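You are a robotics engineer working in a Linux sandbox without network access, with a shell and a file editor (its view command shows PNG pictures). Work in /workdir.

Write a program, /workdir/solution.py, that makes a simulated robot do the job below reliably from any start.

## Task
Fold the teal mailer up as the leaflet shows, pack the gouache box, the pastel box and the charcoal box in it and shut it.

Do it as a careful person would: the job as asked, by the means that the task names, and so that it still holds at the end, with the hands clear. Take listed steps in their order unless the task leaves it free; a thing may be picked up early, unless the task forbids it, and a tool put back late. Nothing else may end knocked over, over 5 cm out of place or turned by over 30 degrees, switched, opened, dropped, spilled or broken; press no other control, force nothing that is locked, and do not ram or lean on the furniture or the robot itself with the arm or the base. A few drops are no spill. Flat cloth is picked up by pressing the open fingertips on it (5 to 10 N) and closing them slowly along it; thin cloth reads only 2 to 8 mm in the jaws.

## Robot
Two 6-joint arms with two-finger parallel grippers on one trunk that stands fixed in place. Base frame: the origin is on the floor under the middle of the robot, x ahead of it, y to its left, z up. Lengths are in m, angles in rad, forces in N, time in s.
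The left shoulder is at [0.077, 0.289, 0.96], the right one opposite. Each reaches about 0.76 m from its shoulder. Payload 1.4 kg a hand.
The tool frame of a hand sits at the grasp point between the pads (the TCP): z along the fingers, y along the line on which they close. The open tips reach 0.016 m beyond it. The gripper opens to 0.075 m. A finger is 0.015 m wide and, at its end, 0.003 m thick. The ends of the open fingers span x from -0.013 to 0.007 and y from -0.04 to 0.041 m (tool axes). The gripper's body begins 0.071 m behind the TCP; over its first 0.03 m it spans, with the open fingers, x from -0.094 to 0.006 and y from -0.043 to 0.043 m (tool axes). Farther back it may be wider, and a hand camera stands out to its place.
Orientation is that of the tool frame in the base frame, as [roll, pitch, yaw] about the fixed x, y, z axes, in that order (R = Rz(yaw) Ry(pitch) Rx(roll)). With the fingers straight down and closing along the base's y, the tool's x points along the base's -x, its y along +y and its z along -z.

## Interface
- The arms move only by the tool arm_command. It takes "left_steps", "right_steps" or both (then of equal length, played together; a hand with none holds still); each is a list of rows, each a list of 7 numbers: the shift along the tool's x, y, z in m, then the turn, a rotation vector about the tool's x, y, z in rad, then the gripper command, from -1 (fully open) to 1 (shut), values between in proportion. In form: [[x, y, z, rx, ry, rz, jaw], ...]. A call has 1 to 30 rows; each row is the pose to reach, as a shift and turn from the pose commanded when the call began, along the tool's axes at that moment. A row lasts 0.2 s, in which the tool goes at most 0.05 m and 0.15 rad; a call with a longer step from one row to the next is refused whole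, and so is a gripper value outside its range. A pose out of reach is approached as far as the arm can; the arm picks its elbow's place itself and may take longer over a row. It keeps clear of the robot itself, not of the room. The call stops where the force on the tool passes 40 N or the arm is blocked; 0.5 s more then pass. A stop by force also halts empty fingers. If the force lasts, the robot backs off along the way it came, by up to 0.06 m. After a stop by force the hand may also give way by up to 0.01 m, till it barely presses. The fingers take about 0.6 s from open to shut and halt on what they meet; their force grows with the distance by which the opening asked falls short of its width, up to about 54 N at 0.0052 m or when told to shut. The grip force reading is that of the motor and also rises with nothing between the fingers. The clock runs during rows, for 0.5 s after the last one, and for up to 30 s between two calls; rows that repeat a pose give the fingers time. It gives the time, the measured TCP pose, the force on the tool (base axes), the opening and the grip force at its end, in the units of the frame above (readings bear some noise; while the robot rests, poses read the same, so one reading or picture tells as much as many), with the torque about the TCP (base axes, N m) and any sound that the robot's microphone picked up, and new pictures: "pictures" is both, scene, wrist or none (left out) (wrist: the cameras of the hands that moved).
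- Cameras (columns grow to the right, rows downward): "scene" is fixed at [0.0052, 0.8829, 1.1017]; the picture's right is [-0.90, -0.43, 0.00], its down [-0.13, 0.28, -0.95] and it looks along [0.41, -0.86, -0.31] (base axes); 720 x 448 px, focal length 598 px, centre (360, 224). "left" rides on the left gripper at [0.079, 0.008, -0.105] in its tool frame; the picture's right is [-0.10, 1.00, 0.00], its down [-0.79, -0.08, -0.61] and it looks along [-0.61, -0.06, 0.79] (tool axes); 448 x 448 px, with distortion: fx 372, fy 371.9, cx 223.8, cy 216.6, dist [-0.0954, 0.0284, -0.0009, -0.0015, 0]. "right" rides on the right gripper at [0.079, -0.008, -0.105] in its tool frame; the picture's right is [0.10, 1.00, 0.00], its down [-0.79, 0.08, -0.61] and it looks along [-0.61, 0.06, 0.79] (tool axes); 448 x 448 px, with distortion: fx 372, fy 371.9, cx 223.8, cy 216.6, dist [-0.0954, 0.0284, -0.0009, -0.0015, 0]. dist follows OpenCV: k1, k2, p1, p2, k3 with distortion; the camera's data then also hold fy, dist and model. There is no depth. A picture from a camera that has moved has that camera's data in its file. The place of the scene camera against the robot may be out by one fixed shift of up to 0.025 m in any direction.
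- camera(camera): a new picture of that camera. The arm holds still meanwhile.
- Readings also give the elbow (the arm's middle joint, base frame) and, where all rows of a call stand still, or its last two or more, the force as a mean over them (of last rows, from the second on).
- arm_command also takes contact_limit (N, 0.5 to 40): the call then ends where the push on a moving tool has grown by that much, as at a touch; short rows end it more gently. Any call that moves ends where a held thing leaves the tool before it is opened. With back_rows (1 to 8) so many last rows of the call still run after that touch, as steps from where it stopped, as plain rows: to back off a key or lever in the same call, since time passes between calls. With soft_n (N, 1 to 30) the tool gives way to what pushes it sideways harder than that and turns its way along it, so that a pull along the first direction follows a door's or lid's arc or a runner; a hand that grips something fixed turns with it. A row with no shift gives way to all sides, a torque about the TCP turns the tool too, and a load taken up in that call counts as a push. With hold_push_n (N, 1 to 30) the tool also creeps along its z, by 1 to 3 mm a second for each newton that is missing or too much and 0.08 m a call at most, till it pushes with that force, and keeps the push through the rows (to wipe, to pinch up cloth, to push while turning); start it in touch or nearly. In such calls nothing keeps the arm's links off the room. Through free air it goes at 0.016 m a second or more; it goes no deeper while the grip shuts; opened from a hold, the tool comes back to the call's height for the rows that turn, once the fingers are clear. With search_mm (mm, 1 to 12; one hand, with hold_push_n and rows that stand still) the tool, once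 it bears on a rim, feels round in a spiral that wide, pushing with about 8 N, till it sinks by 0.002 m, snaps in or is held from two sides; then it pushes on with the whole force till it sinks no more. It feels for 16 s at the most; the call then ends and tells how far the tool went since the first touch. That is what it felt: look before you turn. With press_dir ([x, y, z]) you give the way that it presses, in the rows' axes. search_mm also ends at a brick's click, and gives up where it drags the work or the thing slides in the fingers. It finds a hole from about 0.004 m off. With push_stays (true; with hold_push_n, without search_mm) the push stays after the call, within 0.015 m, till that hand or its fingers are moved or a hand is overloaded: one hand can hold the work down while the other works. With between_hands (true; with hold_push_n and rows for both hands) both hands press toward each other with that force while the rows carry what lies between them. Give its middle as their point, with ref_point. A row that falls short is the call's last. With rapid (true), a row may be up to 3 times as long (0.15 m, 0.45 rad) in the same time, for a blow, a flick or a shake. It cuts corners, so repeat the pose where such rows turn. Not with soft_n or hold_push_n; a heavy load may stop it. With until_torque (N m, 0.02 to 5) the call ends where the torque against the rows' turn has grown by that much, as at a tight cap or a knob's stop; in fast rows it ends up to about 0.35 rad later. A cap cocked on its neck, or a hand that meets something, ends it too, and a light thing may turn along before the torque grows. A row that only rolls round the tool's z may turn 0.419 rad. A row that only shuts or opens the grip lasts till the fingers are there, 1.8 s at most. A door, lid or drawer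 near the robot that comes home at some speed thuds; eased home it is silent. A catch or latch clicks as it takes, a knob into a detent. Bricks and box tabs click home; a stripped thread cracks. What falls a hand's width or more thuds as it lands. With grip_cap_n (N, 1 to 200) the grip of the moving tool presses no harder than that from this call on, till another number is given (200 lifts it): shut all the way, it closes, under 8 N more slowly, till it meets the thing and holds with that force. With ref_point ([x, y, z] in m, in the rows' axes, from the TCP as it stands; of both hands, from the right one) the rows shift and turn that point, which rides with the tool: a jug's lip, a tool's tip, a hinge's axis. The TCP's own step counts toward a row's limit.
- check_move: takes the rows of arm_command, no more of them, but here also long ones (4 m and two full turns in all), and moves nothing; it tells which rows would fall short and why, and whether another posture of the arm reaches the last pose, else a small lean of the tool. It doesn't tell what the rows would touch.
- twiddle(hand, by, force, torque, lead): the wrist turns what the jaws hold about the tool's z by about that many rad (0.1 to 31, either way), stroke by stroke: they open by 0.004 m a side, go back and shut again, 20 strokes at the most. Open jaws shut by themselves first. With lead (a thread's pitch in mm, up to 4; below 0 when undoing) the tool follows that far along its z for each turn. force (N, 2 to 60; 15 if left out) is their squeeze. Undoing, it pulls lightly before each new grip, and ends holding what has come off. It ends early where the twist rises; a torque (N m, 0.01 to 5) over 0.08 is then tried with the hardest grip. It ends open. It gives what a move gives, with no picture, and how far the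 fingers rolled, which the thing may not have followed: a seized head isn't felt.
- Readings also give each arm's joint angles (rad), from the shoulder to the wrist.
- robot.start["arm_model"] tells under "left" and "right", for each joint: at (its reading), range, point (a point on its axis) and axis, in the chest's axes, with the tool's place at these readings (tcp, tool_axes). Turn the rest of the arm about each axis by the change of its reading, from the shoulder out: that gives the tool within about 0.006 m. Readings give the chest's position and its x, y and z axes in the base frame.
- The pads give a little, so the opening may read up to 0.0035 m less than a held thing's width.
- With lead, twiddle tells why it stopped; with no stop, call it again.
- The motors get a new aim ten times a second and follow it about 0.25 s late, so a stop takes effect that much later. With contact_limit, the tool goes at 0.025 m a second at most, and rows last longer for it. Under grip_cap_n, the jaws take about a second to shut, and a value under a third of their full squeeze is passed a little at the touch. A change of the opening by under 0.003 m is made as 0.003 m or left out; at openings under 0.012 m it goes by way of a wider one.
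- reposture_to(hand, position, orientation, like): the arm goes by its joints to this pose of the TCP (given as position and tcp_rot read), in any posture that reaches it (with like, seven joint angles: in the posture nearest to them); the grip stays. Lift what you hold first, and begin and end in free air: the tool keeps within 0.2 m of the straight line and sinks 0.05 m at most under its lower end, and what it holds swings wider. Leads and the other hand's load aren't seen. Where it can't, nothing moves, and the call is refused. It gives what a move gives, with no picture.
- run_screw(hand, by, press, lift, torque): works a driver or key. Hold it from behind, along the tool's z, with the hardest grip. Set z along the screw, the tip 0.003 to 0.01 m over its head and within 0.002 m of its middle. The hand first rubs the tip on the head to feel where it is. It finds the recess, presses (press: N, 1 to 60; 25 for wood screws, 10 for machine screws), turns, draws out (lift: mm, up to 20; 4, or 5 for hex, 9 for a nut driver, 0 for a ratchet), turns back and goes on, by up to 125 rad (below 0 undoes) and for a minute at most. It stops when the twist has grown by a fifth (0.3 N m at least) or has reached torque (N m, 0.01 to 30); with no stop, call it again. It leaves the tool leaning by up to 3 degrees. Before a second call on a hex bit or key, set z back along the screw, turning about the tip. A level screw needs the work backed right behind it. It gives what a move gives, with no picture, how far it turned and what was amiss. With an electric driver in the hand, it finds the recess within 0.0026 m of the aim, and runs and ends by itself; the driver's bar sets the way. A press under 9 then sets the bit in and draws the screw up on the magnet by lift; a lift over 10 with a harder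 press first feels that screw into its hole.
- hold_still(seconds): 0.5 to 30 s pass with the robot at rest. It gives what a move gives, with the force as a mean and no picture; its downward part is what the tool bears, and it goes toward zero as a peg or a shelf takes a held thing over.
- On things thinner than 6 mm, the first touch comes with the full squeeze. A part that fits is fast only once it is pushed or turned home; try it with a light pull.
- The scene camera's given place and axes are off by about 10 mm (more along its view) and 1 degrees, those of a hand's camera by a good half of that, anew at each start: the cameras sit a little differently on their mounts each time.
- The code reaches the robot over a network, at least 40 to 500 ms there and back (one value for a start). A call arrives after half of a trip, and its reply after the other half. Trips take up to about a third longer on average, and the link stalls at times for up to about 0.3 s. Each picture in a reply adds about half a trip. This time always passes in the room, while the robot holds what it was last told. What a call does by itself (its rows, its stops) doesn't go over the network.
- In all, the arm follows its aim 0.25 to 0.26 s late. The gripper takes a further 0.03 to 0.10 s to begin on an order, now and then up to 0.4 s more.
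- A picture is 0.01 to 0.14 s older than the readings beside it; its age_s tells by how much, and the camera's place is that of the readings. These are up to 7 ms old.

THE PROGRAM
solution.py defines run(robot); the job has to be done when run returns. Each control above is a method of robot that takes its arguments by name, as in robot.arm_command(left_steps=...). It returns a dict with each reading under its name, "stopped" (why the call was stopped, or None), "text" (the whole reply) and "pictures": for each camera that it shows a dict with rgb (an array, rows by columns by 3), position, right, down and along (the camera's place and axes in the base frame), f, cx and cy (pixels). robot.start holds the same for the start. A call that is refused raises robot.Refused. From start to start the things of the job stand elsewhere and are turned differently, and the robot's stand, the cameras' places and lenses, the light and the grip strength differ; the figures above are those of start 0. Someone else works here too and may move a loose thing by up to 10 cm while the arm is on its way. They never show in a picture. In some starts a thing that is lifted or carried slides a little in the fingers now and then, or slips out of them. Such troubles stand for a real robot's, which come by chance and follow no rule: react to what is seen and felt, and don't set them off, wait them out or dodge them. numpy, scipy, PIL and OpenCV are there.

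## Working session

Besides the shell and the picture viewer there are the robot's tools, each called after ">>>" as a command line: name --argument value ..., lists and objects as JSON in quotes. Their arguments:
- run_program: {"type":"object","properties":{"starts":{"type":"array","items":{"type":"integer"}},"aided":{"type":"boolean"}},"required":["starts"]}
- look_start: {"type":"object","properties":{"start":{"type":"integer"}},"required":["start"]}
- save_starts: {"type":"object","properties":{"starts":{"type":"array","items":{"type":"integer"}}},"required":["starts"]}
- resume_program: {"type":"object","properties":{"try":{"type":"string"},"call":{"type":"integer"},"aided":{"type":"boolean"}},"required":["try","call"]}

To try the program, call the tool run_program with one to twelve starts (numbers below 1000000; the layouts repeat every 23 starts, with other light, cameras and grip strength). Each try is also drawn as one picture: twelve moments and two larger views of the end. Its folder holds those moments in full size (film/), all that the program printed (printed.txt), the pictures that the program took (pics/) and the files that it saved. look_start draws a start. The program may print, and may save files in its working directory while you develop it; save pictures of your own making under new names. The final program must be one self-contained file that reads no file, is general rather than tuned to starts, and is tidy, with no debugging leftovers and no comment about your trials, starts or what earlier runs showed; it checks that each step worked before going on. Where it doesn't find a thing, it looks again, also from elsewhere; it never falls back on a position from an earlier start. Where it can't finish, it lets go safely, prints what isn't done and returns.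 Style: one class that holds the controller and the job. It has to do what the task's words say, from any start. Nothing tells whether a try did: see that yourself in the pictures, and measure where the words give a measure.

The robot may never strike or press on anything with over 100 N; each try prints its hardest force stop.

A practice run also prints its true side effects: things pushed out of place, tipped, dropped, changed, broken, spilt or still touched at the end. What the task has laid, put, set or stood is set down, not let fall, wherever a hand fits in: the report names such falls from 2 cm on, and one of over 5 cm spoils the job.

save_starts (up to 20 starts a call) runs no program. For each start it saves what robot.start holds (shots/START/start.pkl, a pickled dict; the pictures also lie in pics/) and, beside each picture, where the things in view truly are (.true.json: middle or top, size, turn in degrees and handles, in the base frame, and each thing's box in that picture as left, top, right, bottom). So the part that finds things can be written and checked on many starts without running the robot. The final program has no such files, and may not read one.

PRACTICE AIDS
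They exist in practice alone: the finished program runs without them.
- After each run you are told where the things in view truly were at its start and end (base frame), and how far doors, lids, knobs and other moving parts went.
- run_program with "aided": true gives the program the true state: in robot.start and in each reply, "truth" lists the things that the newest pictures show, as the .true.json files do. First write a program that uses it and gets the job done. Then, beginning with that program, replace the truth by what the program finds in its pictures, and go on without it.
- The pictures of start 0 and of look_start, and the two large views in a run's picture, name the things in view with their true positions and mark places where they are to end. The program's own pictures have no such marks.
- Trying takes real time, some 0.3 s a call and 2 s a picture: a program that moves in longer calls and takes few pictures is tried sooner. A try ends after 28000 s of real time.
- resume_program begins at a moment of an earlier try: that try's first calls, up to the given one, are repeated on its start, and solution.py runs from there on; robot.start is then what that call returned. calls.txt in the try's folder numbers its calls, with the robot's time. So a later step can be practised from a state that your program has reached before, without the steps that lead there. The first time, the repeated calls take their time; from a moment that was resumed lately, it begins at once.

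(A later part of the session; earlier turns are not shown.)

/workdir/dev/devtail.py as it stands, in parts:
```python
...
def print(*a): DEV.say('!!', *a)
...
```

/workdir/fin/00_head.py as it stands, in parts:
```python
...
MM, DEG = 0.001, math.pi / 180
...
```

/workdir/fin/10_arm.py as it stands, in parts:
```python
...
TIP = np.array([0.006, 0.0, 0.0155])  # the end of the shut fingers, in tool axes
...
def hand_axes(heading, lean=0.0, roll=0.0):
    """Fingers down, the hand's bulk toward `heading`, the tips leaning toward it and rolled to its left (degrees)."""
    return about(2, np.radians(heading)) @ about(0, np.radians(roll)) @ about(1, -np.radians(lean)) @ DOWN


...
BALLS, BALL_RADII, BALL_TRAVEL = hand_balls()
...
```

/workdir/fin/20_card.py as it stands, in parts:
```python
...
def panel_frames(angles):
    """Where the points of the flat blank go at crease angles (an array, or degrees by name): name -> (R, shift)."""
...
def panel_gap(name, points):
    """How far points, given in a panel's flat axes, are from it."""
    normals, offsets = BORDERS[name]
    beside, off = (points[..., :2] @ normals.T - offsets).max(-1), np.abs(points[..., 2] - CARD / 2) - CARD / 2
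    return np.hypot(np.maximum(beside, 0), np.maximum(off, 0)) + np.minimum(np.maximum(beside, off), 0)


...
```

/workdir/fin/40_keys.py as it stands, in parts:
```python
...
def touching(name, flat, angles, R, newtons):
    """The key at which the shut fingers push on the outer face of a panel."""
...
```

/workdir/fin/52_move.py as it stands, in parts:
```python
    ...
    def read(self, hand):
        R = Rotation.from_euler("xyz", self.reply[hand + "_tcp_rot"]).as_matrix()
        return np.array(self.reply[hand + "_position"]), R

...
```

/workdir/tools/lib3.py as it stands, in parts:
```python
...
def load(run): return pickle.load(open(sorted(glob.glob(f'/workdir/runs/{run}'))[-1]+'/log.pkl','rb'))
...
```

```bash
cd /workdir && cat fin/52_move.py && cat fin/50_state.py
```

```text
    # ------------------------------------------------------------ moving the hands

    def call(self, control, **arguments):
        try:
            reply = getattr(self.robot, control)(**arguments)
        except self.robot.Refused as refusal:
            raise NoWay(f"{control} was refused: {refusal}") from None
        self.reply.update(reply)
        self.clicks += str(reply.get("heard", "")).count("click")
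        return reply

    def wait(self, seconds):
        self.call("hold_still", seconds=seconds)

    def read(self, hand):
        R = Rotation.from_euler("xyz", self.reply[hand + "_tcp_rot"]).as_matrix()
        return np.array(self.reply[hand + "_position"]), R

    def width(self, hand):
        return self.reply[hand + "_gripper_width"]

    def where(self, hand):
        """The key at which a hand truly is."""
        p, R = self.true_pose(hand, *self.read(hand))
        return Key(p + R @ TIP, R, self.width(hand), hand in self.aim and self.aim[hand].grip, np.zeros(3))

    def settle(self, hand):
        """Takes the place where a hand has come to rest as its aim."""
        self.command[hand], self.aim[hand] = self.read(hand), self.where(hand)
        self.adrift.add(hand)

    def anchor(self, hand):
        """After a stop the pose that the robot commands is known only roughly; this sets it anew, in free air."""
        p, R = self.command[hand]
        with suppress(NoWay):
            self.call("reposture_to", hand=hand, position=p.tolist(), like=list(self.reply[hand + "_joint angles"]),
                      orientation=Rotation.from_matrix(R).as_euler("xyz").tolist())
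            self.adrift.discard(hand)

    def order(self, hand, k):
        """The pose to command for a key, and the joints' room there; soft joints are sent on by what its force bends."""
        p, R = self.pose_to_read(hand, k.tip - k.R @ TIP, k.R)
        q, room = solve_arm(hand, p, R)
        if k.force.any():
            points, axes, _, _ = chain(hand, q)
            torque = (np.cross(axes, (p + R @ TIP)[..., None, :] - points) * k.force[..., None, :]).sum(-1)
            p, R = chain(hand, q + torque / STIFFNESS)[2:]
            room = np.minimum(room, solve_arm(hand, p, R)[1])
        return p, R, room

    def orders(self, hand, keys):
        """Keys with their poses, led in from the pose now commanded in steps that the robot accepts."""
        rows, (p0, R0) = [], self.command[hand]
        for k in keys:
            p1, R1, _ = self.order(hand, k)
            spin = turn_vector(R0.T @ R1)
            count = 1 + int(max(np.linalg.norm(p1 - p0) / 0.047, np.linalg.norm(spin) / 0.143))
            rows += [(k, p0 + (p1 - p0) * t, R0 @ turn(spin * t)) for t in np.arange(1, count + 1) / count]
            p0, R0 = p1, R1
        return rows

    def steps(self, hand, rows):
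        """As many of the first rows as one call takes, in the form that the robot wants."""
        (p0, R0), steps = self.command[hand], []
        for k, p, R in rows[:30]:
            spin, jaw = turn_vector(R0.T @ R), 1.0 if k.grip else 1 - 2 * max(k.width, 1.1 * MM) / OPENING
            if np.linalg.norm(spin) > 1.6:
                break
            steps.append([*map(float, R0.T @ (p - p0)), *map(float, spin), max(float(jaw), -1.0)])
        return steps

    def play(self, hand, keys, **options):
        """Takes a hand through keys, one a row; where it cannot press so hard, it goes on with less force."""
        rows, restarts = self.orders(hand, keys), 0
        while rows:
            steps = self.steps(hand, rows)
            force, done = max(np.linalg.norm(k.force) for k, _, _ in rows[:len(steps)]), 0
            laden = len(self.load[hand]) > 0
            if any("fall short" in name for name in self.robot.check_move(**{hand + "_steps": steps})):
                if force < 2:
                    raise NoWay(f"the {hand} hand cannot reach its aim")
                trouble, ease = "it cannot press there", 0.8
            else:
                trouble = self.call("arm_command", **{hand + "_steps": steps}, **options)["stopped"]
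                self.aim[hand], self.command[hand] = rows[len(steps) - 1][0], rows[len(steps) - 1][1:]
                if not trouble:
                    rows = rows[len(steps):]
                    continue
                # The robot takes card that slides along a finger for a thing that is lost, and a hard push for a block.
                ease = float(not laden) if "held thing left" in trouble else 0.8 * (force > 9)
                done = int((re.findall(r"row (\d+)", trouble) or [1])[0]) - 1
                self.command, self.adrift = {h: self.read(h) for h in HANDS}, set(HANDS)
                if ease and self.aim[OTHER[hand]].force.any():
                    self.play(OTHER[hand], [self.aim[OTHER[hand]]])
            restarts += 1
            if not ease or restarts > 9:
                self.aim = {h: self.where(h) for h in HANDS}
                raise RuntimeError(f"the {hand} hand was stopped: {trouble}")
            rows = self.orders(hand, [k._replace(force=k.force * ease) for k, _, _ in rows[done:]])

    def move(self, hand, *keys, speed=0.12, spin=0.55, hold=0, exact=False, **options):
        """Goes straight from key to key; with `exact`, it then makes up for what friction has left over."""
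        a, rows = self.aim[hand], []
        for b in keys:
            twist = turn_vector(a.R.T @ b.R)
            seconds = max(np.linalg.norm(b.tip - a.tip) / speed, np.linalg.norm(twist) / spin,
                          np.linalg.norm(b.force - a.force) / 25, 0.01)
            count = math.ceil(5 * seconds)
            for t in np.arange(1, count + 1) / count:
                width = b.width if a.grip else a.width + (b.width - a.width) * t
                rows.append(Key(a.tip + (b.tip - a.tip) * t, a.R @ turn(twist * t), width, b.grip,
                                a.force + (b.force - a.force) * t))
            a = b
        self.play(hand, rows + rows[-1:] * hold, **options)
        miss = a.tip - self.where(hand).tip
        if exact and 2 * MM < np.linalg.norm(miss) < 10 * MM:
            self.move(hand, a._replace(tip=a.tip + miss), speed=0.05)

    def land(self, hand, k, **options):
        """Goes softly to a key at which the fingers, or what they hold, press on something."""
        way = np.linalg.norm(k.tip - self.aim[hand].tip) + MM
        self.move(hand, k, speed=0.028 * way / (way + np.linalg.norm(k.force) / 350), **options)

    def trace(self, hand, keys, speed=0.06):
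        """Goes through keys against a load, adding the force that makes up for each step's lag."""
        extra = np.zeros(3)
        for k in keys:
            self.move(hand, k._replace(force=k.force + extra), speed=speed)
            lag = k.tip - self.where(hand).tip
            extra = np.clip(extra + 0.7 * stiffness_at(hand, joints_at(hand, k)[0], k.tip) @ lag, -12, 12)

    def clearance(self, hand, q, opening):
        """How much room an arm, with what it carries, has at these postures."""
        balls, radii = body_balls(hand, q, opening), BODY_RADII
        gap = (block_gap(PLATFORM, balls) - radii)[..., :-3].min(-1) - 0.01
        if len(self.load[hand]):
            p, R = chain(hand, q)[2:]
            balls = np.concatenate([balls, p[..., None, :] + self.load[hand] @ transposed(R)], -2)
            radii, gap = np.r_[radii, [LOAD_RADIUS] * len(self.load[hand])], np.minimum(gap, self.on_table(p))
        gaps = balls[..., 2] - TABLE_Z - 0.02
        origin, axes = self.mailer()
        for name, (R, t) in panel_frames(self.x[ANGLES]).items():
            gaps = np.minimum(gaps, panel_gap(name, ((balls - origin) @ axes - t) @ R))
        for block in (*self.room.values(), *map(self.block_of, self.boxes)):
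            gaps = np.minimum(gaps, block_gap(block, balls))
        gaps = np.minimum(gaps, least_gaps(balls, 0.015, self.arm_balls(OTHER[hand])[12:], BODY_RADII[12:]))
        return np.minimum(gap, (gaps - radii).min(-1))

    def arm_balls(self, hand):
        k = self.where(hand)
        return body_balls(hand, joints_at(hand, k)[0], k.width)

    def route(self, hand, start, goal, opening):
        """Postures between which an arm goes straight, by its joints, through free air."""
        weight, ends = np.array([0.4, 0.4, 0.35, 0.25, 0.2, 0.1]), np.array([start, goal])

        def room_at(q):
            in_joints = solve_arm(hand, *self.pose_to_read(hand, *chain(hand, q)[2:]))[1]
            return np.minimum(self.clearance(hand, q, opening), 0.4 * in_joints)

        def apart(a, b):
            return np.linalg.norm((a - b) * weight, axis=-1)

        def free(a, b):
            path = np.linspace(a, b, 2 + int(apart(a, b) / 0.015))
            needed = np.minimum((tight + 0.15 * apart(path[:, None], ends)).min(1), 0.025)
            return (room_at(path) >= needed).all()

        tight = room_at(ends) - 0.003
        way, trees, random = [start, goal], ([[start]], [[goal]]), np.random.default_rng(1)
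        for n in range(0 if free(start, goal) else 900):
            tree, other = trees[n % 2], trees[1 - n % 2]
            q = tree[random.integers(len(tree))][-1]
            q = q + random.normal(size=6) * 0.05 / weight + (other[0][0] - q) * random.uniform(0, 0.4)
            q = np.clip(q, Q_LOW + 0.15, Q_HIGH - 0.15)
            near, far = (min(branches, key=lambda branch: apart(branch[-1], q)) for branches in (tree, other))
            if free(near[-1], q):
                tree.append(near + [q])
                if free(far[-1], q):
                    way = (tree[-1] + far[::-1])[::1 - 2 * (n % 2)]
                    break
            if n == 899:
                raise NoWay(f"the {hand} hand finds no free way")
        short, i = [start], 0
        while i < len(way) - 1:
            i = next(j for j in range(len(way) - 1, i, -1) if j == i + 1 or free(way[i], way[j]))
            short.append(way[i])
        return short

    def travel(self, hand, goal):
        """Takes a hand to a key by a free way."""
        if hand in self.adrift:
            self.anchor(hand)
        now = self.aim[hand]
        way = self.route(hand, joints_at(hand, now)[0], joints_at(hand, goal)[0], max(goal.width, now.width))
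        rows = []
        for a, b in zip(way, way[1:]):
            p, R = chain(hand, np.linspace(a, b, 21))[2:]
            spins = turn_vector(transposed(R[:-1]) @ R[1:])
            count = 1 + int(20 * max(np.linalg.norm(np.diff(p, axis=0), axis=1).max() / 0.035,
                                     np.linalg.norm(spins, axis=1).max() / 0.125))
            places = zip(*chain(hand, np.linspace(a, b, count + 1)[1:])[2:])
            rows += [goal._replace(tip=p + R @ TIP, R=R) for p, R in places]
        self.play(hand, rows)

    def park(self, hand):
        rest = key((250, 300 * SIDE[hand], 990), hand_axes(0, 10), 75)
        if np.linalg.norm(self.aim[hand].tip - rest.tip) > 0.01:
            self.travel(hand, rest)

# ---------------------------------------------------------------- the controller and the job

# What is known is one Kalman state: both arms' errors, the mailer's pose and its crease angles.
ARM = {"left": slice(0, N_ERROR), "right": slice(N_ERROR, 2 * N_ERROR)}
POSE = slice(2 * N_ERROR, 2 * N_ERROR + 6)  # the mailer's x, y, lift, and its turns about x, y, z
PLACE = POSE.start + np.array([0, 1, 5])
ANGLE = {name: POSE.stop + i for i, name in enumerate(CREASES)}
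N_STATE = POSE.stop + len(CREASES)
ANGLES = slice(POSE.stop, N_STATE)
SHOT_SPREAD = np.array([0.002] * 3 + [0.0006] * 3)  # the part of a camera's error that is new in each picture
LEVERS = np.r_[[2.0] * 3, [0.3] * 3, [0.06] * len(CREASES)]  # how much each part of the mailer's state matters
EAR_IN = 76  # degrees from which an ear does not hinder its side wall
BOX_LIKENESS = 0.62  # from which a box counts as seen
LEEWAY = 0.01  # that a box needs from the work
HOVER = 45  # mm over a box's place at which it is carried
NO_LOAD, LOAD_RADIUS = np.zeros((0, 3)), 0.012  # a load is a set of balls in tool axes
EDGE_UP = 6  # degrees from which a finger gets under a flap
AMPLE = 0.025  # room that is not worth adding to
SURVEY = {  # places (mm), headings and leans from which the hands see the whole table
    "left": ((320, 300, 990, 100, -10), (400, 300, 1030, 40, 20), (240, 360, 1000, 0, 10), (260, 200, 990, 30, 15),
             (360, 200, 1000, -60, 10), (360, 100, 1030, -60, 20), (300, 100, 1000, -20, 35)),
    "right": ((280, -200, 990, -100, -10), (320, -200, 990, -60, 20), (280, -360, 1010, 20, 10),
              (400, -200, 1030, 0, 20), (400, -100, 1030, 20, 20), (360, -200, 1000, 60, 10), (300, -20, 990, 60, 15)),
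}


class MailerJob:
    def __init__(self, robot):
        self.robot, self.reply = robot, dict(robot.start)
        self.command, self.aim, self.adrift, self.load = {}, {}, set(), dict.fromkeys(HANDS, NO_LOAD)
        self.forget()
        self.boxes, self.last_view, self.random, self.surveys = {}, {}, np.random.default_rng(1), 0
        self.white = dict.fromkeys(HANDS, np.ones(3))
        self.places, self.holds, self.useless, self.clicks = {}, {}, [], 0
        self.beneath, self.handled, self.parked, self.packed = {}, [], [], []
        self.finished, self.locked, self.presses, self.fixed, self.troubles = [], {}, {}, {}, 0

    # ------------------------------------------------------------ what is known

    def forget(self):
        self.x = np.r_[ERROR_MEAN, ERROR_MEAN, np.zeros(N_STATE - POSE.start)]
        self.P = np.diag(np.r_[ERROR_SPREAD, ERROR_SPREAD, np.full(N_STATE - POSE.start, 1e-4)] ** 2)
        self.room = {"unknown": Block(np.array([0.5, 0, 0.5]), np.eye(3), np.array([1, 1, 0.44]))}
        for hand in HANDS:
            self.settle(hand)

    def assume(self, index, value, spread):
        self.x[index] = value
        self.P[index, :] = self.P[:, index] = 0
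        self.P[index, index] = np.square(spread)

    def doubt(self, shift, turn_degrees, creases=0.0):
        """Allows for the mailer having slid and turned, and for its creases having given way, by about so much."""
        spread = np.r_[shift, shift, 0, 0, 0, turn_degrees * DEG, np.full(len(CREASES), creases * DEG)]
        self.P[POSE.start:, POSE.start:] += np.diag(spread ** 2)

    def expect(self, angles, spread):
        for name, degrees in angles.items():
            self.assume(ANGLE[name], degrees * DEG, spread * DEG)

    @contextmanager
    def bringing(self, angles, spread):
        """What to expect of some creases after the work within; if that is broken off, they are anywhere on the way."""
        try:
            yield
        except RuntimeError:
            for name, degrees in angles.items():
                self.expect({name: (degrees + self.angle(name)) / 2}, abs(degrees - self.angle(name)) / 2 + spread / 2)
            raise
        self.expect(angles, spread)

    def loose(self):
        """Where in the state the creases are whose angles are hardly known."""
        return [n for n in ANGLE.values() if self.P[n, n] > (6 * DEG) ** 2]

    def angle(self, name):
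        return self.x[ANGLE[name]] / DEG

    def mailer(self, x=None):
        """The mailer's origin and axes in the base frame."""
        px, py, lift, roll, pitch, yaw = (self.x if x is None else x)[POSE]
        return np.array([px, py, TABLE_Z + lift]), turn((roll, pitch, 0)) @ Rz(yaw)

    def true_pose(self, hand, p, R):
        error = error_terms(hand, p, R) @ self.x[ARM[hand]]
        return p + error[3:], turn(error[:3]) @ R

    def pose_to_read(self, hand, p, R):
        """The pose that a hand reads when it truly is at p, R."""
        read_p, read_R = p, R
        for _ in range(3):
            error = error_terms(hand, read_p, read_R) @ self.x[ARM[hand]]
            read_p, read_R = p - error[..., 3:], turn(-error[..., :3]) @ R
        return read_p, read_R

    def camera(self, view, x=None, shot=0.0):
        error = view.terms @ (self.x if x is None else x)[ARM[view.hand]] + shot
        return view.place + error[3:], turn(error[:3]) @ view.axes
```

```bash
cd /workdir && awk '/^#3[0-9][0-9]/{f=1} f' runs/080_start42/log.txt | cut -c1-220 | head -50; ls runs/080_start42
```

```text
#309
  fold_ears left
  take_hold left front wall
   glance #70 n127 m0.58 c0.95
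   look 9 l2 m0.57 c0.96 @452,80,-102 err -0,-0,0 lfe=89 lbe=85
#346
  take_hold left front wall
  take_hold right back ear
  lean_lid 
   look 10 r2 m0.56 c0.95 @453,82,-102 err 2,0,-0 F=86(90) B=92 L=-18 T=10?(14) lbe=90(85)
#366
  fold_side right
   look 11 r3 m0.53 c0.93 @449,87,-103 err 1,1,0 B=87(91) lbe=92(85) ro=6 rt=42 rbe=78(90) BAD
#403
  fold_side right
   look 12 r2 m0.47 c0.90 @448,87,-103 err 1,1,-0 B=84(91) lbe=92(85) rt=87?(72) ri=1(18) rbe=78(90) BAD
#438
  fold_side right
   look 13 r2 m0.45 c0.92 @455,111,-112 err 1,-1,-0 F=77(87) B=84(90) lbe=106(85) ro=39? rt=88(80) ri=2(15) rfe=96(90) rbe=91? BAD
#471
  fold_side right
   look 14 r3 m0.59 c0.96 @458,115,-115 err 2,-1,0 F=84 lbe=111(85) ro=52? rt=30(39) ri=69(59) BAD
#504
  fold_side right
   look 15 r3 m0.55 c0.96 @460,116,-116 err 2,-1,-0 B=86 lbe=114(85) rt=19(42) ri=76(53) rfe=96(91) BAD
#537
  fold_side right
!! right side wall: the right hand cannot reach its aim
   look 16 r2 m0.60 c0.94 @480,132,-116 err 0,1,0 B=80 lbe=84? rt=25(34) ri=76(67)
#562
  take_hold left front wall
   glance #90 n92 m0.34 c0.95
  carry right 12
 ~0.08 ~0.04 ~0.05 ~0.02   look 17 l2 m0.57 c0.96 @395,65,-95 err 2,-1,0 F=90 B=74 ro=48(52) rt=26(34) ri=76(67)
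  take_hold left front wall
  take_hold right back ear
  fold_side right
   JUMP teal mailer 620 [-15. -26.  -2.]
   look 18 r2 m0.53 c0.94 @396,66,-96 err 1,1,-0 F=86 B=89 lbe=91(86) ro=52? rt=26(42) ri=78(63) rfe=89?
#625
  fold_side right
   JUMP teal mailer 649 [-12. -28.  -2.]
   look 19 r2 m0.60 c0.93 @396,64,-96 err 1,1,-0 B=86 lbe=92(86) rt=26(35) ri=79(69)
!! right side wall: it does not come right; not done: right side wall, left side wall, gouache box, pastel box, charcoal box, left wing, right wing, tuck, lid
END F=86 B=80 L=-16 T=11 lo=0 lt=0 li=-0 lfe=88 lbe=85 lw=0 ro=52 rt=26 ri=79 rfe=89 rbe=89 rw=0
calls 661 robot time 1284.0 real 1034 done: ['left ears']
calls.txt
film
film.png
log.pkl
log.txt
pics
printed.txt
solution.py
```

```bash
cd /workdir && ./go2 False "c.adrift=set(); c.VERBOSE=True; c.say({h: ((c.command[h][0]-c.read(h)[0])/MM).round() for h in HANDS}); c.work_on_side('right'); c.call('camera', camera='scene')" 080_start42:366; grep -n "stop" runs/080_start42/log.txt | head
```

```text
080_start42:366 -> 640
```

>>> resume_program --try "080_start42" --call 640 --aided true

```text
start 42: the program ran to its end; ended at 820 s after 100 calls; force stops 0; side effects: gift box left back ear is still touched; picture: runs/084_start42/film.png
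truly, at the start (base frame, m): teal mailer middle [0.511, 0.183, 0.742], turned 13.0 degrees; gouache box middle [0.581, -0.092, 0.748], turned 20.0 degrees; teal mailer inside top [0.51, 0.187, 0.743], turned 13.0 degrees; pastel box middle [0.38, -0.047, 0.748], turned -86.0 degrees; charcoal box middle [0.497, -0.236, 0.748], turned -81.0 degrees; teal mailer left inner wall middle [0.311, 0.137, 0.742], turned to -0.0 degrees (shut 90.0, open 0.0); teal mailer left wall top middle [0.346, 0.145, 0.742], turned to -0.0 degrees (shut 90.0, open 0.0); teal mailer left outer wall middle [0.382, 0.154, 0.742], turned to 0.0 degrees (shut 90.0, open 0.0); teal mailer left back ear middle [0.372, 0.245, 0.742], turned to -0.0 degrees (shut 90.0, open 0.0); teal mailer left front ear middle [0.413, 0.067, 0.742], turned to -0.0 degrees (shut 90.0, open 0.0); teal mailer left lid wing middle [0.361, 0.337, 0.742], turned to -0.0 degrees (shut 90.0, open 0.0); teal mailer back wall middle [0.49, 0.273, 0.742], turned to 0.0 degrees (shut 90.0, open 0.0); teal mailer front wall middle [0.531, 0.093, 0.742], turned to -0.0 degrees (shut 90.0, open 0.0); teal mailer lid middle [0.47, 0.362, 0.742], turned to -0.0 degrees (shut 90.0, open 0.0); teal mailer tuck flap middle [0.451, 0.447, 0.742], turned to 0.0 degrees (shut 90.0, open 0.0); teal mailer right back ear middle [0.609, 0.299, 0.742], turned to -0.0 degrees (shut 90.0, open 0.0)
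truly, at the end (base frame, m): teal mailer middle [0.454, 0.085, 0.741], turned -103.0 degrees; gouache box middle [0.592, -0.316, 0.748], turned -3.0 degrees; teal mailer inside top [0.458, 0.084, 0.743], turned -103.0 degrees; pastel box middle [0.48, -0.348, 0.748], turned -165.0 degrees; charcoal box middle [0.316, -0.302, 0.748], turned 91.0 degrees; teal mailer left back ear middle [0.508, 0.169, 0.775], turned to 91.8 degrees (shut 90.0, open 0.0); teal mailer left front ear middle [0.441, 0.186, 0.775], turned to 88.4 degrees (shut 90.0, open 0.0); teal mailer left outer wall middle [0.483, 0.214, 0.742], turned to 0.6 degrees (shut 90.0, open 0.0); teal mailer right front ear middle [0.4, 0.0, 0.775], turned to 89.7 degrees (shut 90.0, open 0.0); teal mailer left wall top middle [0.491, 0.25, 0.742], turned to 0.6 degrees (shut 90.0, open 0.0); teal mailer left lid wing middle [0.56, 0.176, 0.862], turned to 0.0 degrees (shut 90.0, open 0.0); teal mailer back wall middle [0.514, 0.072, 0.775], turned to 86.6 degrees (shut 90.0, open 0.0); teal mailer right inner wall middle [0.413, -0.1, 0.78], turned to -0.2 degrees (shut 90.0, open 0.0); teal mailer right wall top middle [0.418, -0.078, 0.751], turned to 46.7 degrees (shut 90.0, open 0.0); teal mailer right outer wall middle [0.426, -0.044, 0.745], turned to 5.6 degrees (shut 90.0, open 0.0); teal mailer left inner wall middle [0.499, 0.285, 0.743], turned to 0.4 degrees (shut 90.0, open 0.0)
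truly, parts that move: teal mailer left inner wall turns from 90 (shut) to 0 (open) degrees: -0 at the start, -0.1 to 0.4 on the way, 0.4 at the end; teal mailer left wall top turns from 90 (shut) to 0 (open) degrees: -0 at the start, -0.2 to 0.6 on the way, 0.6 at the end; teal mailer left outer wall turns from 90 (shut) to 0 (open) degrees: 0 at the start, 0 to 4.5 on the way, 0.6 at the end; teal mailer left back ear turns from 90 (shut) to 0 (open) degrees: -0 at the start, -14.6 to 145.7 on the way, 91.8 at the end; teal mailer left front ear turns from 90 (shut) to 0 (open) degrees: -0 at the start, -17.6 to 152.8 on the way, 88.4 at the end; teal mailer left lid wing turns from 90 (shut) to 0 (open) degrees: -0 at the start, -0 to 0.1 on the way, 0 at the end; teal mailer back wall turns from 90 (shut) to 0 (open) degrees: 0 at the start, -0.1 to 143 on the way, 86.6 at the end; teal mailer front wall turns from 90 (shut) to 0 (open) degrees: -0 at the start, -0 to 144.1 on the way, 86.4 at the end
```

```bash
cd /workdir && cut -c1-200 runs/084_start42/log.txt | head -32
```

```text
{'left': array([-58.,  17., -51.]), 'right': array([-4., -3.,  2.])}
  fold_side right
       #368 r:263,-5,19 lag -0,-0,0 w0.0 | 1,-2,0 t0 [86.4 92.3]
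       #370 r:262,-5,10 lag 1,0,-1 w0.0 | 1,-2,0 t0 [86.4 92.3]
       #372 l:-99,23,32 lag 3,-0,2 w2.2 | -1,-5,0 t5 lo=4 [86.3 91.6]
       #374 r:216,-6,12 lag -3,1,4 w0.0 | -3,-4,0 t5 [86.3 91.7]
       #376 l:-96,17,27 lag 3,5,6 w2.2 | -2,-5,0 t0 lo=1 ro=4 rt=8 ri=7 [86.3 91.8]
       #378 r:209,-2,41 lag -3,-3,4 w0.0 | 0,-0,0 t0 rt=23 ri=14 [86.3 91.8]
       #380 r:196,-4,59 lag -1,-1,6 w25.1 | 0,-0,0 t0 ro=11 rt=43 [86.3 90.8]
       #382 r:183,-8,72 lag -3,3,6 w44.6 | 0,-1,-1 t1 B=89 lbe=92 ro=23 rt=48 ri=12 rbe=81 [86.3 89.4]
       #384 r:140,-5,101 lag 3,-0,-6 w44.8 | 0,-1,-1 t0 rt=64 [86.3 89.2]
       #386 r:100,-4,106 lag 4,-1,-8 w44.8 | 0,-1,-1 t0 rt=95 ri=9 [86.3 89.2]
       #388 r:94,-6,90 lag 8,1,-8 w40.2 | 0,-1,-1 t0 ro=7 ri=-0 rbe=78 [86.3 89.3]
       #390 r:99,-9,69 lag -4,4,7 w40.2 | 0,-1,-1 t0 rt=47 [86.3 89.3]
       #392 r:99,-9,56 lag -9,4,9 w44.3 | 0,-1,-1 t0 [86.3 89.4]
       #394 l:-93,31,33 lag 1,-4,-3 w2.2 | 1,-1,-1 t0 B=87 [86.3 86.6]
       #396 r:104,-15,40 lag -14,10,16 w44.3 | 1,-1,-1 t0 [86.3 86.6]
       #398 r:94,-4,44 lag -5,-1,3 w44.3 | 1,-1,-1 t0 [86.3 86.6]
       #400 r:89,-3,40 lag 0,-2,-2 w44.3 | 1,-1,-1 t0 [86.3 86.6]
       #402 r:90,-3,33 lag 2,-2,-3 w35.9 | 1,-1,-1 t0 [86.3 86.6]
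       #404 r:71,-3,30 lag 13,-2,-8 w35.9 | 1,-1,-1 t0 rfe=96 rbe=97 [86.1 86.6]
       #406 r:77,-3,16 lag 6,-2,-3 w35.9 | 1,-1,-1 t0 rfe=92 rbe=92 [86.1 86.6]
       #408 r:94,-7,11 lag -1,2,4 w15.9 | 1,-1,-2 t0 rbe=85 [86.1 86.6]
       #410 r:94,-7,11 lag 0,2,4 w2.2 | 1,-1,-2 t0 rbe=91 [86.1 86.6]
       #412 r:95,-8,7 lag -0,3,0 w2.7 | 1,-1,-2 t0 [86.1 86.6]
       #414 r:95,-7,10 lag -2,2,-0 w15.9 | 1,-1,-2 t0 rbe=83 [86.1 86.6]
       #416 r:95,-7,22 lag -2,2,3 w15.9 | 1,-1,-2 t0 [86.1 86.6]
       #418 r:95,-6,23 lag -0,1,2 w2.7 | 1,-1,-2 t0 rfe=90 rbe=90 [86.1 86.6]
       #420 r:93,-6,15 lag 1,1,-8 w3.0 | 1,-1,-2 t0 rfe=92 rbe=93 [86.1 86.6]
       #422 r:93,-6,11 lag 0,1,-1 w15.9 | 1,-1,-2 t0 rfe=90 rbe=85 [86.1 86.6]
       #424 r:96,-10,96 lag -1,5,4 w30.0 | 1,-1,-2 t0 rbe=78 [86.1 86.6]
   look 0 r3 m0.53 c0.93 @449,85,-103 err 1,1,1 B=87(91) lbe=92(85) rt=47(51) rbe=78(90) BAD
```

```bash
cd /workdir && sed -n '/fold_ears right/,/fold_ears left/p' runs/080_start42/log.txt | cut -c1-200 | head; ls -d runs/073*; for d in runs/073*; do echo $d; grep -A16 "fold_side right" $d/log.txt | head -17 | cut -c1-150; done | head -60
```

```text
  fold_ears right
  take_hold right front wall
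   glance #55 n121 m0.48 c0.95
  carry left 12
 ~0.07 ~0.07 ~0.05 ~0.04 ~0.05 ~0.06 ~0.05 ~0.05 ~0.02   look 7 r2 m0.62 c0.96 @450,82,-102 err 2,-0,-0 F=91 B=75
  take_hold right front wall
   look 8 r2 m0.71 c0.98 @451,82,-102 err 1,0,0 B=61 rfe=92 rbe=78
#309
  fold_ears left
runs/073_start17
runs/073_start17
  fold_side right
       #363 r:262,-5,21 lag 1,-0,-1 w0.0 | -1,-0,-0 t0 [88.9 92.3]
       #365 r:262,-6,10 lag 0,1,-1 w0.0 | -1,-0,-0 t0 [88.9 92.3]
       #367 l:-101,23,34 lag 2,-3,-0 w2.2 | -2,-1,-0 t5 lo=5 [88.8 92.2]
       #369 r:216,-8,13 lag -2,3,3 w0.0 | -5,-1,-0 t5 [88.8 92.2]
       #371 l:-98,19,30 lag 4,1,3 w2.2 | -5,-1,-0 t0 lo=1 ro=4 rt=8 ri=8 [88.8 92.2]
       #373 r:208,-6,42 lag -3,1,3 w0.0 | -4,0,-0 t0 ro=11 rt=14 ri=12 [88.8 91.8]
       #375 r:196,-7,62 lag -1,2,2 w25.0 | -3,0,-0 t0 ro=23 rt=21 ri=15 [88.8 91.3]
       #377 r:178,-6,80 lag 2,1,-3 w45.4 | -3,0,-0 t0 ro=45 rt=17 ri=11 [88.8 91.4]
       #379 r:142,-4,95 lag 1,-1,-1 w45.4 | -3,0,-0 t0 ro=65 rbe=88 [88.8 91.4]
       #381 r:104,-1,103 lag -0,-4,-5 w45.4 | -3,0,-0 t0 ro=84 rt=14 ri=9 [88.8 91.4]
       #383 r:99,-5,84 lag 3,0,-2 w39.8 | -3,0,-0 t0 lbe=92 ro=90 [88.8 91.4]
       #385 r:98,-5,75 lag -2,0,-0 w39.8 | -3,0,-0 t0 rt=20 ri=11 [88.8 91.4]
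       #387 l:-98,28,35 lag 2,-5,-3 w2.2 | -4,1,-1 t0 [88.8 91.4]
       #389 r:91,-5,69 lag -0,0,-3 w44.2 | -5,1,-1 t0 rt=40 ri=14 [88.8 91.4]
       #391 r:89,-4,57 lag 1,-1,-2 w47.2 | -5,1,-1 t0 rt=76 [88.8 91.4]
       #393 r:88,-1,50 lag 1,-4,-3 w47.2 | -5,1,-1 t0 rt=99 [88.8 91.4]
```

```bash
cd /workdir && cat fin/20_card.py | head -80
```

```text
# ---------------------------------------------------------------- the mailer
# The mailer's own axes: u along its length, v from the front wall to the lid, z up from the table.
# Its panels are given as they lie in the flat blank, in mm; the right half is mirrored for the left.

CARD = 3 * MM


def blank_panels():
    """Name -> (parent, point on the crease, crease axis, outline, which outline edges are cut)."""
    def whole(half):
        return half + [(-u, v) for u, v in half[::-1]]

    panels = {
        "base": (None, (0, 0), (1, 0), whole([(98.4, -59), (98.4, 59)]), ""),
        "front": ("base", (0, -59), (-1, 0),
                  whole([(3, -114.9), (8, -118), (11, -125.5), (95, -125.5), (95, -59)]), "ccc...ccc."),
        "back": ("base", (0, 59), (1, 0), whole([(95, 59), (95, 126)]), ""),
        "lid": ("back", (0, 126), (1, 0), whole([(87, 126), (87, 241)]), ""),
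        "tuck": ("lid", (0, 241), (1, 0),
                 whole([(82, 241), (82, 280), (80.5, 288), (76, 294.5), (69.5, 299), (62, 300.5)]), "c" * 11),
    }
    ear = [(95, 62), (146, 62), (149, 65), (149, 107.5), (123.5, 121.8), (95, 123.8)]
    sides = {
        "outer": ("base", 98.4, [(98.4, -60), (165.4, -60), (165.4, 60), (98.4, 60)], "c.c."),
        "top": ("outer", 165.4, [(165.4, -55.5), (172, -55.5), (172, 55.5), (165.4, 55.5)], "c.c."),
        "inner": ("top", 172, [(172, -55.5), (236.5, -53.5), (236.5, -43), (236.5, -18), (236.5, 18), (236.5, 43),
                               (236.5, 53.5), (172, 55.5)], "cc.c.cc."),
        "front ear": ("front", 95, [(u, -v) for u, v in ear[::-1]], "ccccc."),
        "back ear": ("back", 95, ear, "ccccc."),
        "wing": ("lid", 87, [(87, 128), (100, 130.5), (110, 135), (120, 143), (130, 155), (144, 176), (144, 213),
                             (87, 233)], "ccccccc."),
    }
    for side, s in (("left", -1), ("right", 1)):
        for name, (parent, u, outline, cut) in sides.items():
            parent = parent if parent in panels else f"{side} {parent}"
            if s < 0:
                outline, cut = [(-a, b) for a, b in outline[::-1]], cut[-2::-1] + cut[-1]
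            panels[f"{side} {name}"] = (parent, (s * u, 0), (0, -s), outline, cut)
    return {name: (parent, np.array([*at, 1.5]) * MM, np.array([*axis, 0.0]), np.array(outline) * MM, cut)
            for name, (parent, at, axis, outline, cut) in panels.items()}


PANELS = blank_panels()
CREASES = [name for name in PANELS if name != "base"]
SLOTS = [np.array([(94, 19), (89.3, 19), (89.3, 43), (94, 43)])[::su * sv] * (su * MM, sv * MM)
         for su in (1, -1) for sv in (1, -1)]


def panel_frames(angles):
    """Where the points of the flat blank go at crease angles (an array, or degrees by name): name -> (R, shift)."""
    if isinstance(angles, dict):
        angles = np.array([angles.get(name, 0.0) for name in CREASES]) * DEG
    frames = {"base": (about(0, 0 * angles[..., 0]), 0 * angles[..., :3])}
    for k, name in enumerate(CREASES):
        parent, at, axis, _, _ = PANELS[name]
        R, t = frames[parent]
        Q = R @ about(int(axis[0] == 0), axis.sum() * angles[..., k])
        frames[name] = (Q, t + (R - Q) @ at)
    return frames


def panel_corners(angles):
    """The corners of all panels, one panel after the other, in the mailer's axes."""
    return np.concatenate([t[..., None, :] + np.insert(PANELS[name][3], 2, CARD / 2, 1) @ transposed(R)
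                           for name, (R, t) in panel_frames(angles).items()], -2)


CORNER_ENDS = np.cumsum([len(panel[3]) for panel in PANELS.values()])[:-1]


def edge_samples(step=4 * MM):
    """Points along the cut edges and creases, their outward normals, the panel of each, and which are on a crease."""
    edges = [("base", slot[i], slot[(i + 1) % 4], False) for slot in SLOTS for i in (1, 3)]
    for name, (parent, at, axis, outline, cut) in PANELS.items():
        for i, (a, b) in enumerate(zip(outline, np.roll(outline, -1, 0))):
            crease = parent is not None and np.abs(np.cross(np.c_[[a, b], [at[2]] * 2] - at, axis)).max() < 1e-6
            if crease or cut[i:i + 1] == "c":
                edges.append((name, a, b, crease))
    samples = []
    for name, a, b, crease in edges:
```

```bash
cd /workdir && cat > tools/earstat.py <<'EOF'
import glob, pickle, sys, numpy as np, re
exec(open('/workdir/tools/lib3.py').read()) if 0 else None
import importlib.util
for d in sorted(glob.glob('/workdir/runs/07[2-9]_*') + glob.glob('/workdir/runs/08[0-9]_*')):
    try: L = pickle.load(open(d + '/log.pkl', 'rb'))
    except Exception as e: continue
    ls = L['looks']; s = ''
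    prev = None
    for i, l in enumerate(ls):
        if 'angles' not in l: continue
        A = l['angles']
        if l['step'].startswith('fold_ears') or l['step'].startswith('take_hold') and 0: pass
        if l['step'].startswith('fold_side') and prev is not None and not prev['step'].startswith('fold_side'):
            side = l['step'].split()[1]; P = prev['angles']; x = prev['x']
            names = list(P)
            s += f" | {side[0]} fe={P[side+' front ear']:.0f} be={P[side+' back ear']:.0f} B={P['back']:.0f} -> o={A[side+' outer']:.0f} t={A[side+' top']:.0f}"
        prev = l
    if s: print(d.split('/')[-1], s)
EOF
python3 tools/earstat.py
```

```text
072_start17  | r fe=89 be=83 B=92 -> o=62 t=54
072_start18  | r fe=85 be=82 B=92 -> o=6 t=88
072_start4  | r fe=89 be=82 B=92 -> o=5 t=91
072_start7  | r fe=91 be=83 B=92 -> o=90 t=83 | l fe=89 be=84 B=89 -> o=90 t=82
075_start15  | r fe=92 be=81 B=92 -> o=90 t=83 | l fe=87 be=86 B=88 -> o=90 t=82
075_start18  | r fe=92 be=84 B=92 -> o=90 t=82 | l fe=89 be=83 B=87 -> o=90 t=82
075_start2  | r fe=91 be=81 B=92 -> o=90 t=81 | l fe=87 be=83 B=88 -> o=90 t=80
075_start20  | r fe=88 be=83 B=92 -> o=90 t=82 | l fe=87 be=85 B=89 -> o=90 t=80
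075_start21  | r fe=90 be=82 B=92 -> o=90 t=81 | l fe=93 be=93 B=87 -> o=90 t=82
075_start6  | r fe=86 be=82 B=92 -> o=90 t=80 | l fe=92 be=74 B=87 -> o=90 t=82
075_start8  | r fe=88 be=82 B=92 -> o=46 t=6 | l fe=88 be=86 B=87 -> o=90 t=81
076_start23  | r fe=86 be=82 B=92 -> o=90 t=82 | l fe=87 be=83 B=88 -> o=90 t=80
076_start24  | r fe=91 be=82 B=92 -> o=90 t=81 | l fe=88 be=85 B=88 -> o=90 t=80
076_start26  | r fe=88 be=80 B=92 -> o=90 t=80 | l fe=85 be=82 B=87 -> o=90 t=80
076_start27  | r fe=86 be=83 B=92 -> o=90 t=82 | l fe=85 be=85 B=88 -> o=90 t=81
076_start28  | r fe=90 be=82 B=92 -> o=90 t=81 | l fe=87 be=84 B=88 -> o=90 t=80
076_start30  | r fe=88 be=82 B=92 -> o=90 t=82 | l fe=92 be=83 B=88 -> o=90 t=81
076_start32  | r fe=90 be=83 B=92 -> o=90 t=81 | l fe=85 be=82 B=88 -> o=90 t=82
076_start33  | r fe=88 be=82 B=92 -> o=90 t=81 | l fe=94 be=85 B=88 -> o=90 t=82
076_start34  | r fe=90 be=83 B=92 -> o=90 t=81 | l fe=89 be=84 B=88 -> o=90 t=80
080_start35  | r fe=88 be=83 B=92 -> o=90 t=82 | l fe=88 be=85 B=87 -> o=90 t=81
080_start36  | r fe=90 be=83 B=92 -> o=90 t=80 | l fe=88 be=82 B=88 -> o=90 t=81
080_start37  | r fe=90 be=83 B=92 -> o=90 t=82 | l fe=91 be=84 B=87 -> o=90 t=80
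080_start38  | r fe=92 be=82 B=92 -> o=90 t=82 | l fe=88 be=84 B=88 -> o=90 t=82
080_start39  | r fe=91 be=80 B=92 -> o=90 t=81 | l fe=86 be=86 B=87 -> o=90 t=80
080_start42  | r fe=92 be=78 B=92 -> o=6 t=42 | r fe=95 be=91 B=74 -> o=52 t=26
080_start44  | r fe=91 be=80 B=92 -> o=90 t=82 | l fe=91 be=90 B=88 -> o=90 t=81
080_start45  | r fe=93 be=83 B=92 -> o=90 t=83 | l fe=88 be=84 B=89 -> o=90 t=81
080_start56  | r fe=86 be=81 B=92 -> o=90 t=81 | l fe=90 be=83 B=88 -> o=90 t=81
```

```bash
cd /workdir && grep -A9 "fold_side right" runs/075_start8/log.txt | head -14 | cut -c1-200; grep -n "EAR_IN\|ears_in\|back_ear_path" fin/*.py | cut -c1-170; cat tools/lib3.py | head -60
```

```text
  fold_side right
   look 13 r10 m0.44 c0.92 @441,96,-117 err -1,1,1 B=88 lbe=107(86) ro=46(49) rt=6(2) ri=1(6) rbe=89? BAD
#413
  fold_side right
   stop 433 row 2 (right hand): the held thing left the tool
   heard click, click 436
   look 14 r2 m0.33 c0.96 @444,96,-117 err -0,-0,0 tilt2 lbe=109(86) ro=90 rt=82(88) ri=98?(88) BAD
  press_side right
   stop 446 row 10 (right hand): the arm was blocked
   stop 447 row 4 (right hand): the arm was blocked
   look 15 r2 m0.51 c0.93 @447,89,-115 err 2,3,0 tilt1 lbe=105(86) rt=94(90) ri=85?(90) BAD
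#454
  take_hold left side wall
fin/40_keys.py:70:def back_ear_path(back):
fin/40_keys.py:216:    facing, ears = (0.44, 0.06, -90 * DEG), keys(back_ear_path(78), front_ear_path())
fin/50_state.py:12:EAR_IN = 76  # degrees from which an ear does not hinder its side wall
fin/70_fold.py:157:        paths = {f"{side} back ear": back_ear_path(self.angle("back")), f"{side} front ear": front_ear_path()}
fin/70_fold.py:159:            if self.angle(name) < EAR_IN:
fin/80_job.py:69:    def ears_in(self, side, slack=0):
fin/80_job.py:70:        return min(self.angle(f"{side} {end} ear") for end in ("front", "back")) > EAR_IN - slack
fin/80_job.py:77:            if not self.ears_in(ears, 6):
fin/80_job.py:111:                *each("ears", HANDS[::-1], self.ears_in, self.fold_ears, 5),
import os; os.environ['OMP_NUM_THREADS']='1'; os.environ['OPENBLAS_NUM_THREADS']='1'
import glob, sys, pickle, json, time
for f in sorted(glob.glob('/workdir/fin/[0-8]*.py')): pass
exec(compile(''.join(open(f).read() for f in sorted(glob.glob('/workdir/fin/[0-8]*.py'))),'fin','exec'))
np.set_printoptions(precision=3, suppress=True, linewidth=190)
def load(run): return pickle.load(open(sorted(glob.glob(f'/workdir/runs/{run}'))[-1]+'/log.pkl','rb'))
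def job(x=None,P=None):
    s=pickle.load(open('/workdir/shots/0/start.pkl','rb')); c=MailerJob(SimpleNamespace(start=s))
    if x is not None: c.x,c.P=x.copy(),P.astype(float)
    return c
def view(c,d):
    v=make_view(d['hand'],d['picture'],d['p'],d['R'],d['opening'],d['other']); c.mask_arms(v); return v
def sheet(ims,cols,scale=1.,labels=None,out='/workdir/view/a.png'):
    ims=[cv2.resize(np.asarray(i).clip(0,255).astype(np.uint8),None,fx=scale,fy=scale,interpolation=cv2.INTER_AREA if scale<1 else cv2.INTER_CUBIC) for i in ims]
    for i,l in zip(ims,labels or ()): cv2.putText(i,str(l),(3,14),0,.5,(255,0,0),2)
    ims+=[ims[0]*0]*(-len(ims)%cols)
    cv2.imwrite(out,np.vstack([np.hstack(ims[i:i+cols]) for i in range(0,len(ims),cols)])[...,::-1])
def gauge(L,c):
    """maps true points into the estimate's frame"""
    t=L['views'][0]['truth']['teal mailer']; o,A=c.mailer(); B=Rz(t['yaw']*DEG); o0=np.array([*t['centre'][:2],.74])
    return lambda p:o+A@B.T@(np.array(p)-o0), c.x[PLACE][2]-t['yaw']*DEG
def roomjob(n):
    d=pickle.load(open(f'/workdir/view/room{n}.pkl','rb')); c=job(d['x'],d['P']); c.room={k:Block(*b) for k,b in d['room']}; c.table=Block(*d['table']); c.found={k:np.array(v) for k,v in d['boxes'].items()}
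    for h in HANDS: c.reply[h+'_position'],c.reply[h+'_tcp_rot']=[.25,.3*SIDE[h],1.],[math.pi,0,math.pi]; c.settle(h)
    return c
LAY=(0,1,5,9,10,11,15,16,17,18,19,21)
def view(c,d):
    pic=dict(d['picture'])
    if np.ndim(pic['rgb'])<3: pic['rgb']=cv2.imdecode(pic['rgb'],1)
    v=make_view(d['hand'],pic,d['p'],d['R'],d['opening'],d['other']); develop(v,c.white[v.hand]); c.mask_arms(v); return v
def fancy(v):
    if isinstance(v, tuple) and v and isinstance(v[0], str) and v[0][0] == '@': return globals()[v[0][1:]](*v[1:])
    if isinstance(v, dict): return {k: fancy(x) for k, x in v.items()}
    if isinstance(v, list): return [fancy(x) for x in v]
    return v
def at_mark(L,call):
    c=job(); c.__dict__.update(fancy(pickle.loads(L['marks'][call]))); return c
```

```bash
cd /workdir && cp -r fin fin_bak12 && cat fin/10_arm.py | sed -n 95,171p; grep -n "^#" runs/080_start42/log.txt | sed -n 1,14p | tr '\n' ' '; grep -B2 "fold_ears right" runs/080_start42/log.txt | head -3 | cut -c1-100
```

```text
ERROR_SPREAD = np.r_[[0.012, 0.02, 0.02, 0.07, 0.012, 0.018], [1e-6, 2e-3, 2e-3, 0.012, 0.012, 0.08],
                     [0.012] * 3, [0.012] * 3, [0.012] * 9, [0.009] * 3, [0.008] * 3]
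N_ERROR = len(ERROR_MEAN)


def error_terms(hand, p, R):
    """Matrix from an arm's error terms to the turn and shift of its tool, for a pose as it is read."""
    points, axes, _, _ = chain(hand, solve_arm(hand, p, R)[0])
    links = (points[..., 1:5, :] + points[..., 2:, :]) / 2
    centres = np.concatenate([points[..., :1, :], links, (p - R @ (0.04, 0, 0.11))[..., None, :]], -2)
    borne = np.triu(np.ones((6, 6))) * -9.81 * np.array([0, 1.2, 0.9, 0.4, 0.35, 0.7])
    moment = borne @ centres - points * borne.sum(1)[:, None]
    torque = axes[..., 0] * moment[..., 1] - axes[..., 1] * moment[..., 0]
    F = np.zeros(p.shape[:-1] + (6, N_ERROR))
    F[..., :3, :6], F[..., 3:, :6] = transposed(axes), transposed(np.cross(axes, p[..., None, :] - points))
    F[..., 6:12] = F[..., :6] * torque[..., None, :]
    F[..., 3:, 12:15] = F[..., :3, 15:18] = np.eye(3)
    for i in range(3):
        F[..., 3 + i, 18 + 3 * i:21 + 3 * i] = p - (0.38, 0.05, 0.78)
    return F


def stiffness_at(hand, q, point):
    """Force per shift at a point of the hand."""
    points, axes, _, _ = chain(hand, q)
    J = np.cross(axes, point - points)
    return np.linalg.inv(J.T @ (J / STIFFNESS[:, None]))


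# A key is an aim for a hand: the middle between its fingertips, its axes, its opening, whether it
# grips, and the force with which it presses.
Key = namedtuple("Key", "tip R width grip force")


def key(place, R, width=0.0, finger=0, grip=False, force=(0, 0, 0)):
    """A key from mm; with `finger` (1 or -1), `place` is meant for the tip of that finger."""
    tip = np.array(place, float) - finger * R[..., 1] * (width / 2 + 1)
    return Key(tip * MM, R, width * MM, grip, np.array(force, float))


def shifted(k, *by):
    """The key moved by so many mm, without its force."""
    return k._replace(tip=k.tip + np.array(by) * MM, force=np.zeros(3))


def pressing(k, newtons):
    return k._replace(force=-newtons * UP)


def bearing_down(k, newtons):
    """The key pressing down, and a little along its fingers, which spares the wrist."""
    return k._replace(force=newtons * (0.35 * k.R[:, 2] * (1, 1, 0) - UP))


def opened(k, width):
    return k._replace(width=width * MM, grip=False)


def moved(k, origin, axes):
    return k._replace(tip=origin + axes @ k.tip, R=axes @ k.R, force=axes @ k.force)


def swung(k, about_point, degrees):
    """The key turned about a point (mm) by a rotation vector."""
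    Q, at = turn(np.array(degrees) * DEG), np.array(about_point) * MM
    return k._replace(tip=at + Q @ (k.tip - at), R=Q @ k.R)


def mirrored(k):
    flip = np.array([-1.0, 1, 1])
    return k._replace(tip=flip * k.tip, R=flip[:, None] * k.R * (1, -1, 1), force=flip * k.force)


def joints_at(hand, k):
    return solve_arm(hand, k.tip - k.R @ TIP, k.R)


5:#73 10:#91 15:#116 20:#132 23:#142 26:#151 29:#160 33:#178 37:#196 42:#246 50:#309 55:#346 60:#366 63:#403    look 6 r2 m0.66 c0.95 @415,48,16 err 1,-0,0 F=86 B=80 T=14 lfe=-6(-11) rfe=-6?(-11)
#246
  fold_ears right
```

```bash
cd /workdir && sed -n 80,134p fin/20_card.py && cat > /tmp/ear1.py <<'EOF'
exec(open('/workdir/tools/lib3.py').read())
for back in (78, 62):
  for a, give, lean, roll in ((128,-8,45,24),(148,-12,45,14),(156,-15,45,10),(160,-17,45,8),(160,-17,45,14),(165,-20,45,8)):
    ang={"back": back+give, "right back ear": a, 'front':88,'tuck':14, 'right front ear':-10,'left front ear':-10}
    k=touching("right back ear",(132,92),ang,hand_axes(90,lean,roll),1)
    balls=k.tip+(BALLS-TIP)@k.R.T
    g={n:(panel_gap(n,(balls-t)@R)-BALL_RADII).min()/MM for n,(R,t) in panel_frames(ang).items()}
    print(back,a,give,(k.tip/MM).round(),{n:round(v,1) for n,v in g.items() if v<14})
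EOF
python3 /tmp/ear1.py
```

```text
    for name, a, b, crease in edges:
        count, along = max(1, int(np.linalg.norm(b - a) / step)), unit(b - a)
        samples += [([*(a + (b - a) * (k + 0.5) / count), CARD / 2], [along[1], -along[0], 0.0], name, crease)
                    for k in range(count)]
    return map(np.array, zip(*samples))


EDGE_POINTS, EDGE_NORMALS, EDGE_OWNERS, EDGE_CREASES = edge_samples()


def convex(outline):
    return cv2.convexHull(outline.astype(np.float32))[:, 0].astype(float)


def borders(polygon):
    """Outward normals and offsets of the sides of a convex polygon."""
    normals = unit((np.roll(polygon, -1, 0) - polygon)[:, ::-1] * (1, -1))
    return normals, (normals * polygon).sum(1)


BORDERS = {name: borders(convex(panel[3])) for name, panel in PANELS.items()}


def panel_gap(name, points):
    """How far points, given in a panel's flat axes, are from it."""
    normals, offsets = BORDERS[name]
    beside, off = (points[..., :2] @ normals.T - offsets).max(-1), np.abs(points[..., 2] - CARD / 2) - CARD / 2
    return np.hypot(np.maximum(beside, 0), np.maximum(off, 0)) + np.minimum(np.maximum(beside, off), 0)


def panel_hit(name, eye, points):
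    """At which share of the way to each point a look from the eye meets a panel; all in the panel's flat axes."""
    rise = points[:, 2] - eye[2]
    share = (CARD / 2 - eye[2]) / np.where(np.abs(rise) < 1e-9, 1e-9, rise)
    hit = eye[:2] + share[:, None] * (points[:, :2] - eye[:2])
    return np.where((share > 0) & (hit @ BORDERS[name][0].T < BORDERS[name][1] + 0.7 * MM).all(1), share, np.inf)


def rim(angles):
    """Points all round the mailer, in its axes; the first four are the corners of its base."""
    frames = panel_frames(angles)
    edges = [frames[name][0] @ point + frames[name][1] for name, point in zip(EDGE_OWNERS[::13], EDGE_POINTS[::13])]
    return np.r_[panel_corners(angles), edges]


def placed(places):
    """The mailer's origin and axes for places (x, y, turn) on the table."""
    places = np.asarray(places, float)
    return places * (1, 1, 0) + TABLE_Z * UP, about(2, places[..., 2])


def place_distance(a, b):
    return np.linalg.norm((np.asarray(a) - b) * (1, 1, 0.17), axis=-1)


78 128 -8 [75. 41. 43.] {'right back ear': np.float64(0.0)}
78 148 -12 [66. 50. 41.] {'front': np.float64(6.7), 'right front ear': np.float64(10.0), 'right back ear': np.float64(0.0)}
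78 156 -15 [63. 56. 40.] {'front': np.float64(1.0), 'right front ear': np.float64(10.0), 'right back ear': np.float64(0.0)}
78 160 -17 [62. 60. 39.] {'front': np.float64(-2.4), 'back': np.float64(12.1), 'right front ear': np.float64(10.3), 'right back ear': np.float64(0.0)}
78 160 -17 [62. 60. 39.] {'front': np.float64(-3.1), 'back': np.float64(11.6), 'right front ear': np.float64(6.9), 'right back ear': np.float64(-0.0)}
78 165 -20 [60. 65. 37.] {'front': np.float64(-7.6), 'back': np.float64(9.2), 'right front ear': np.float64(9.7), 'right back ear': np.float64(-0.0)}
62 128 -8 [75. 53. 46.] {'front': np.float64(5.4), 'right front ear': np.float64(6.7), 'right back ear': np.float64(0.0)}
62 148 -12 [65. 63. 41.] {'front': np.float64(-4.8), 'right front ear': np.float64(2.3), 'right back ear': np.float64(0.0)}
62 156 -15 [62. 69. 37.] {'front': np.float64(-10.5), 'right front ear': np.float64(5.5), 'right back ear': np.float64(-0.0)}
62 160 -17 [61. 72. 35.] {'front': np.float64(-13.7), 'back': np.float64(12.7), 'right front ear': np.float64(7.4), 'right back ear': np.float64(0.0)}
62 160 -17 [61. 72. 35.] {'front': np.float64(-14.5), 'back': np.float64(12.3), 'right front ear': np.float64(3.5), 'right back ear': np.float64(0.0)}
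62 165 -20 [60. 76. 32.] {'front': np.float64(-17.8), 'back': np.float64(9.6), 'right front ear': np.float64(8.4), 'right back ear': np.float64(-0.0)}
```

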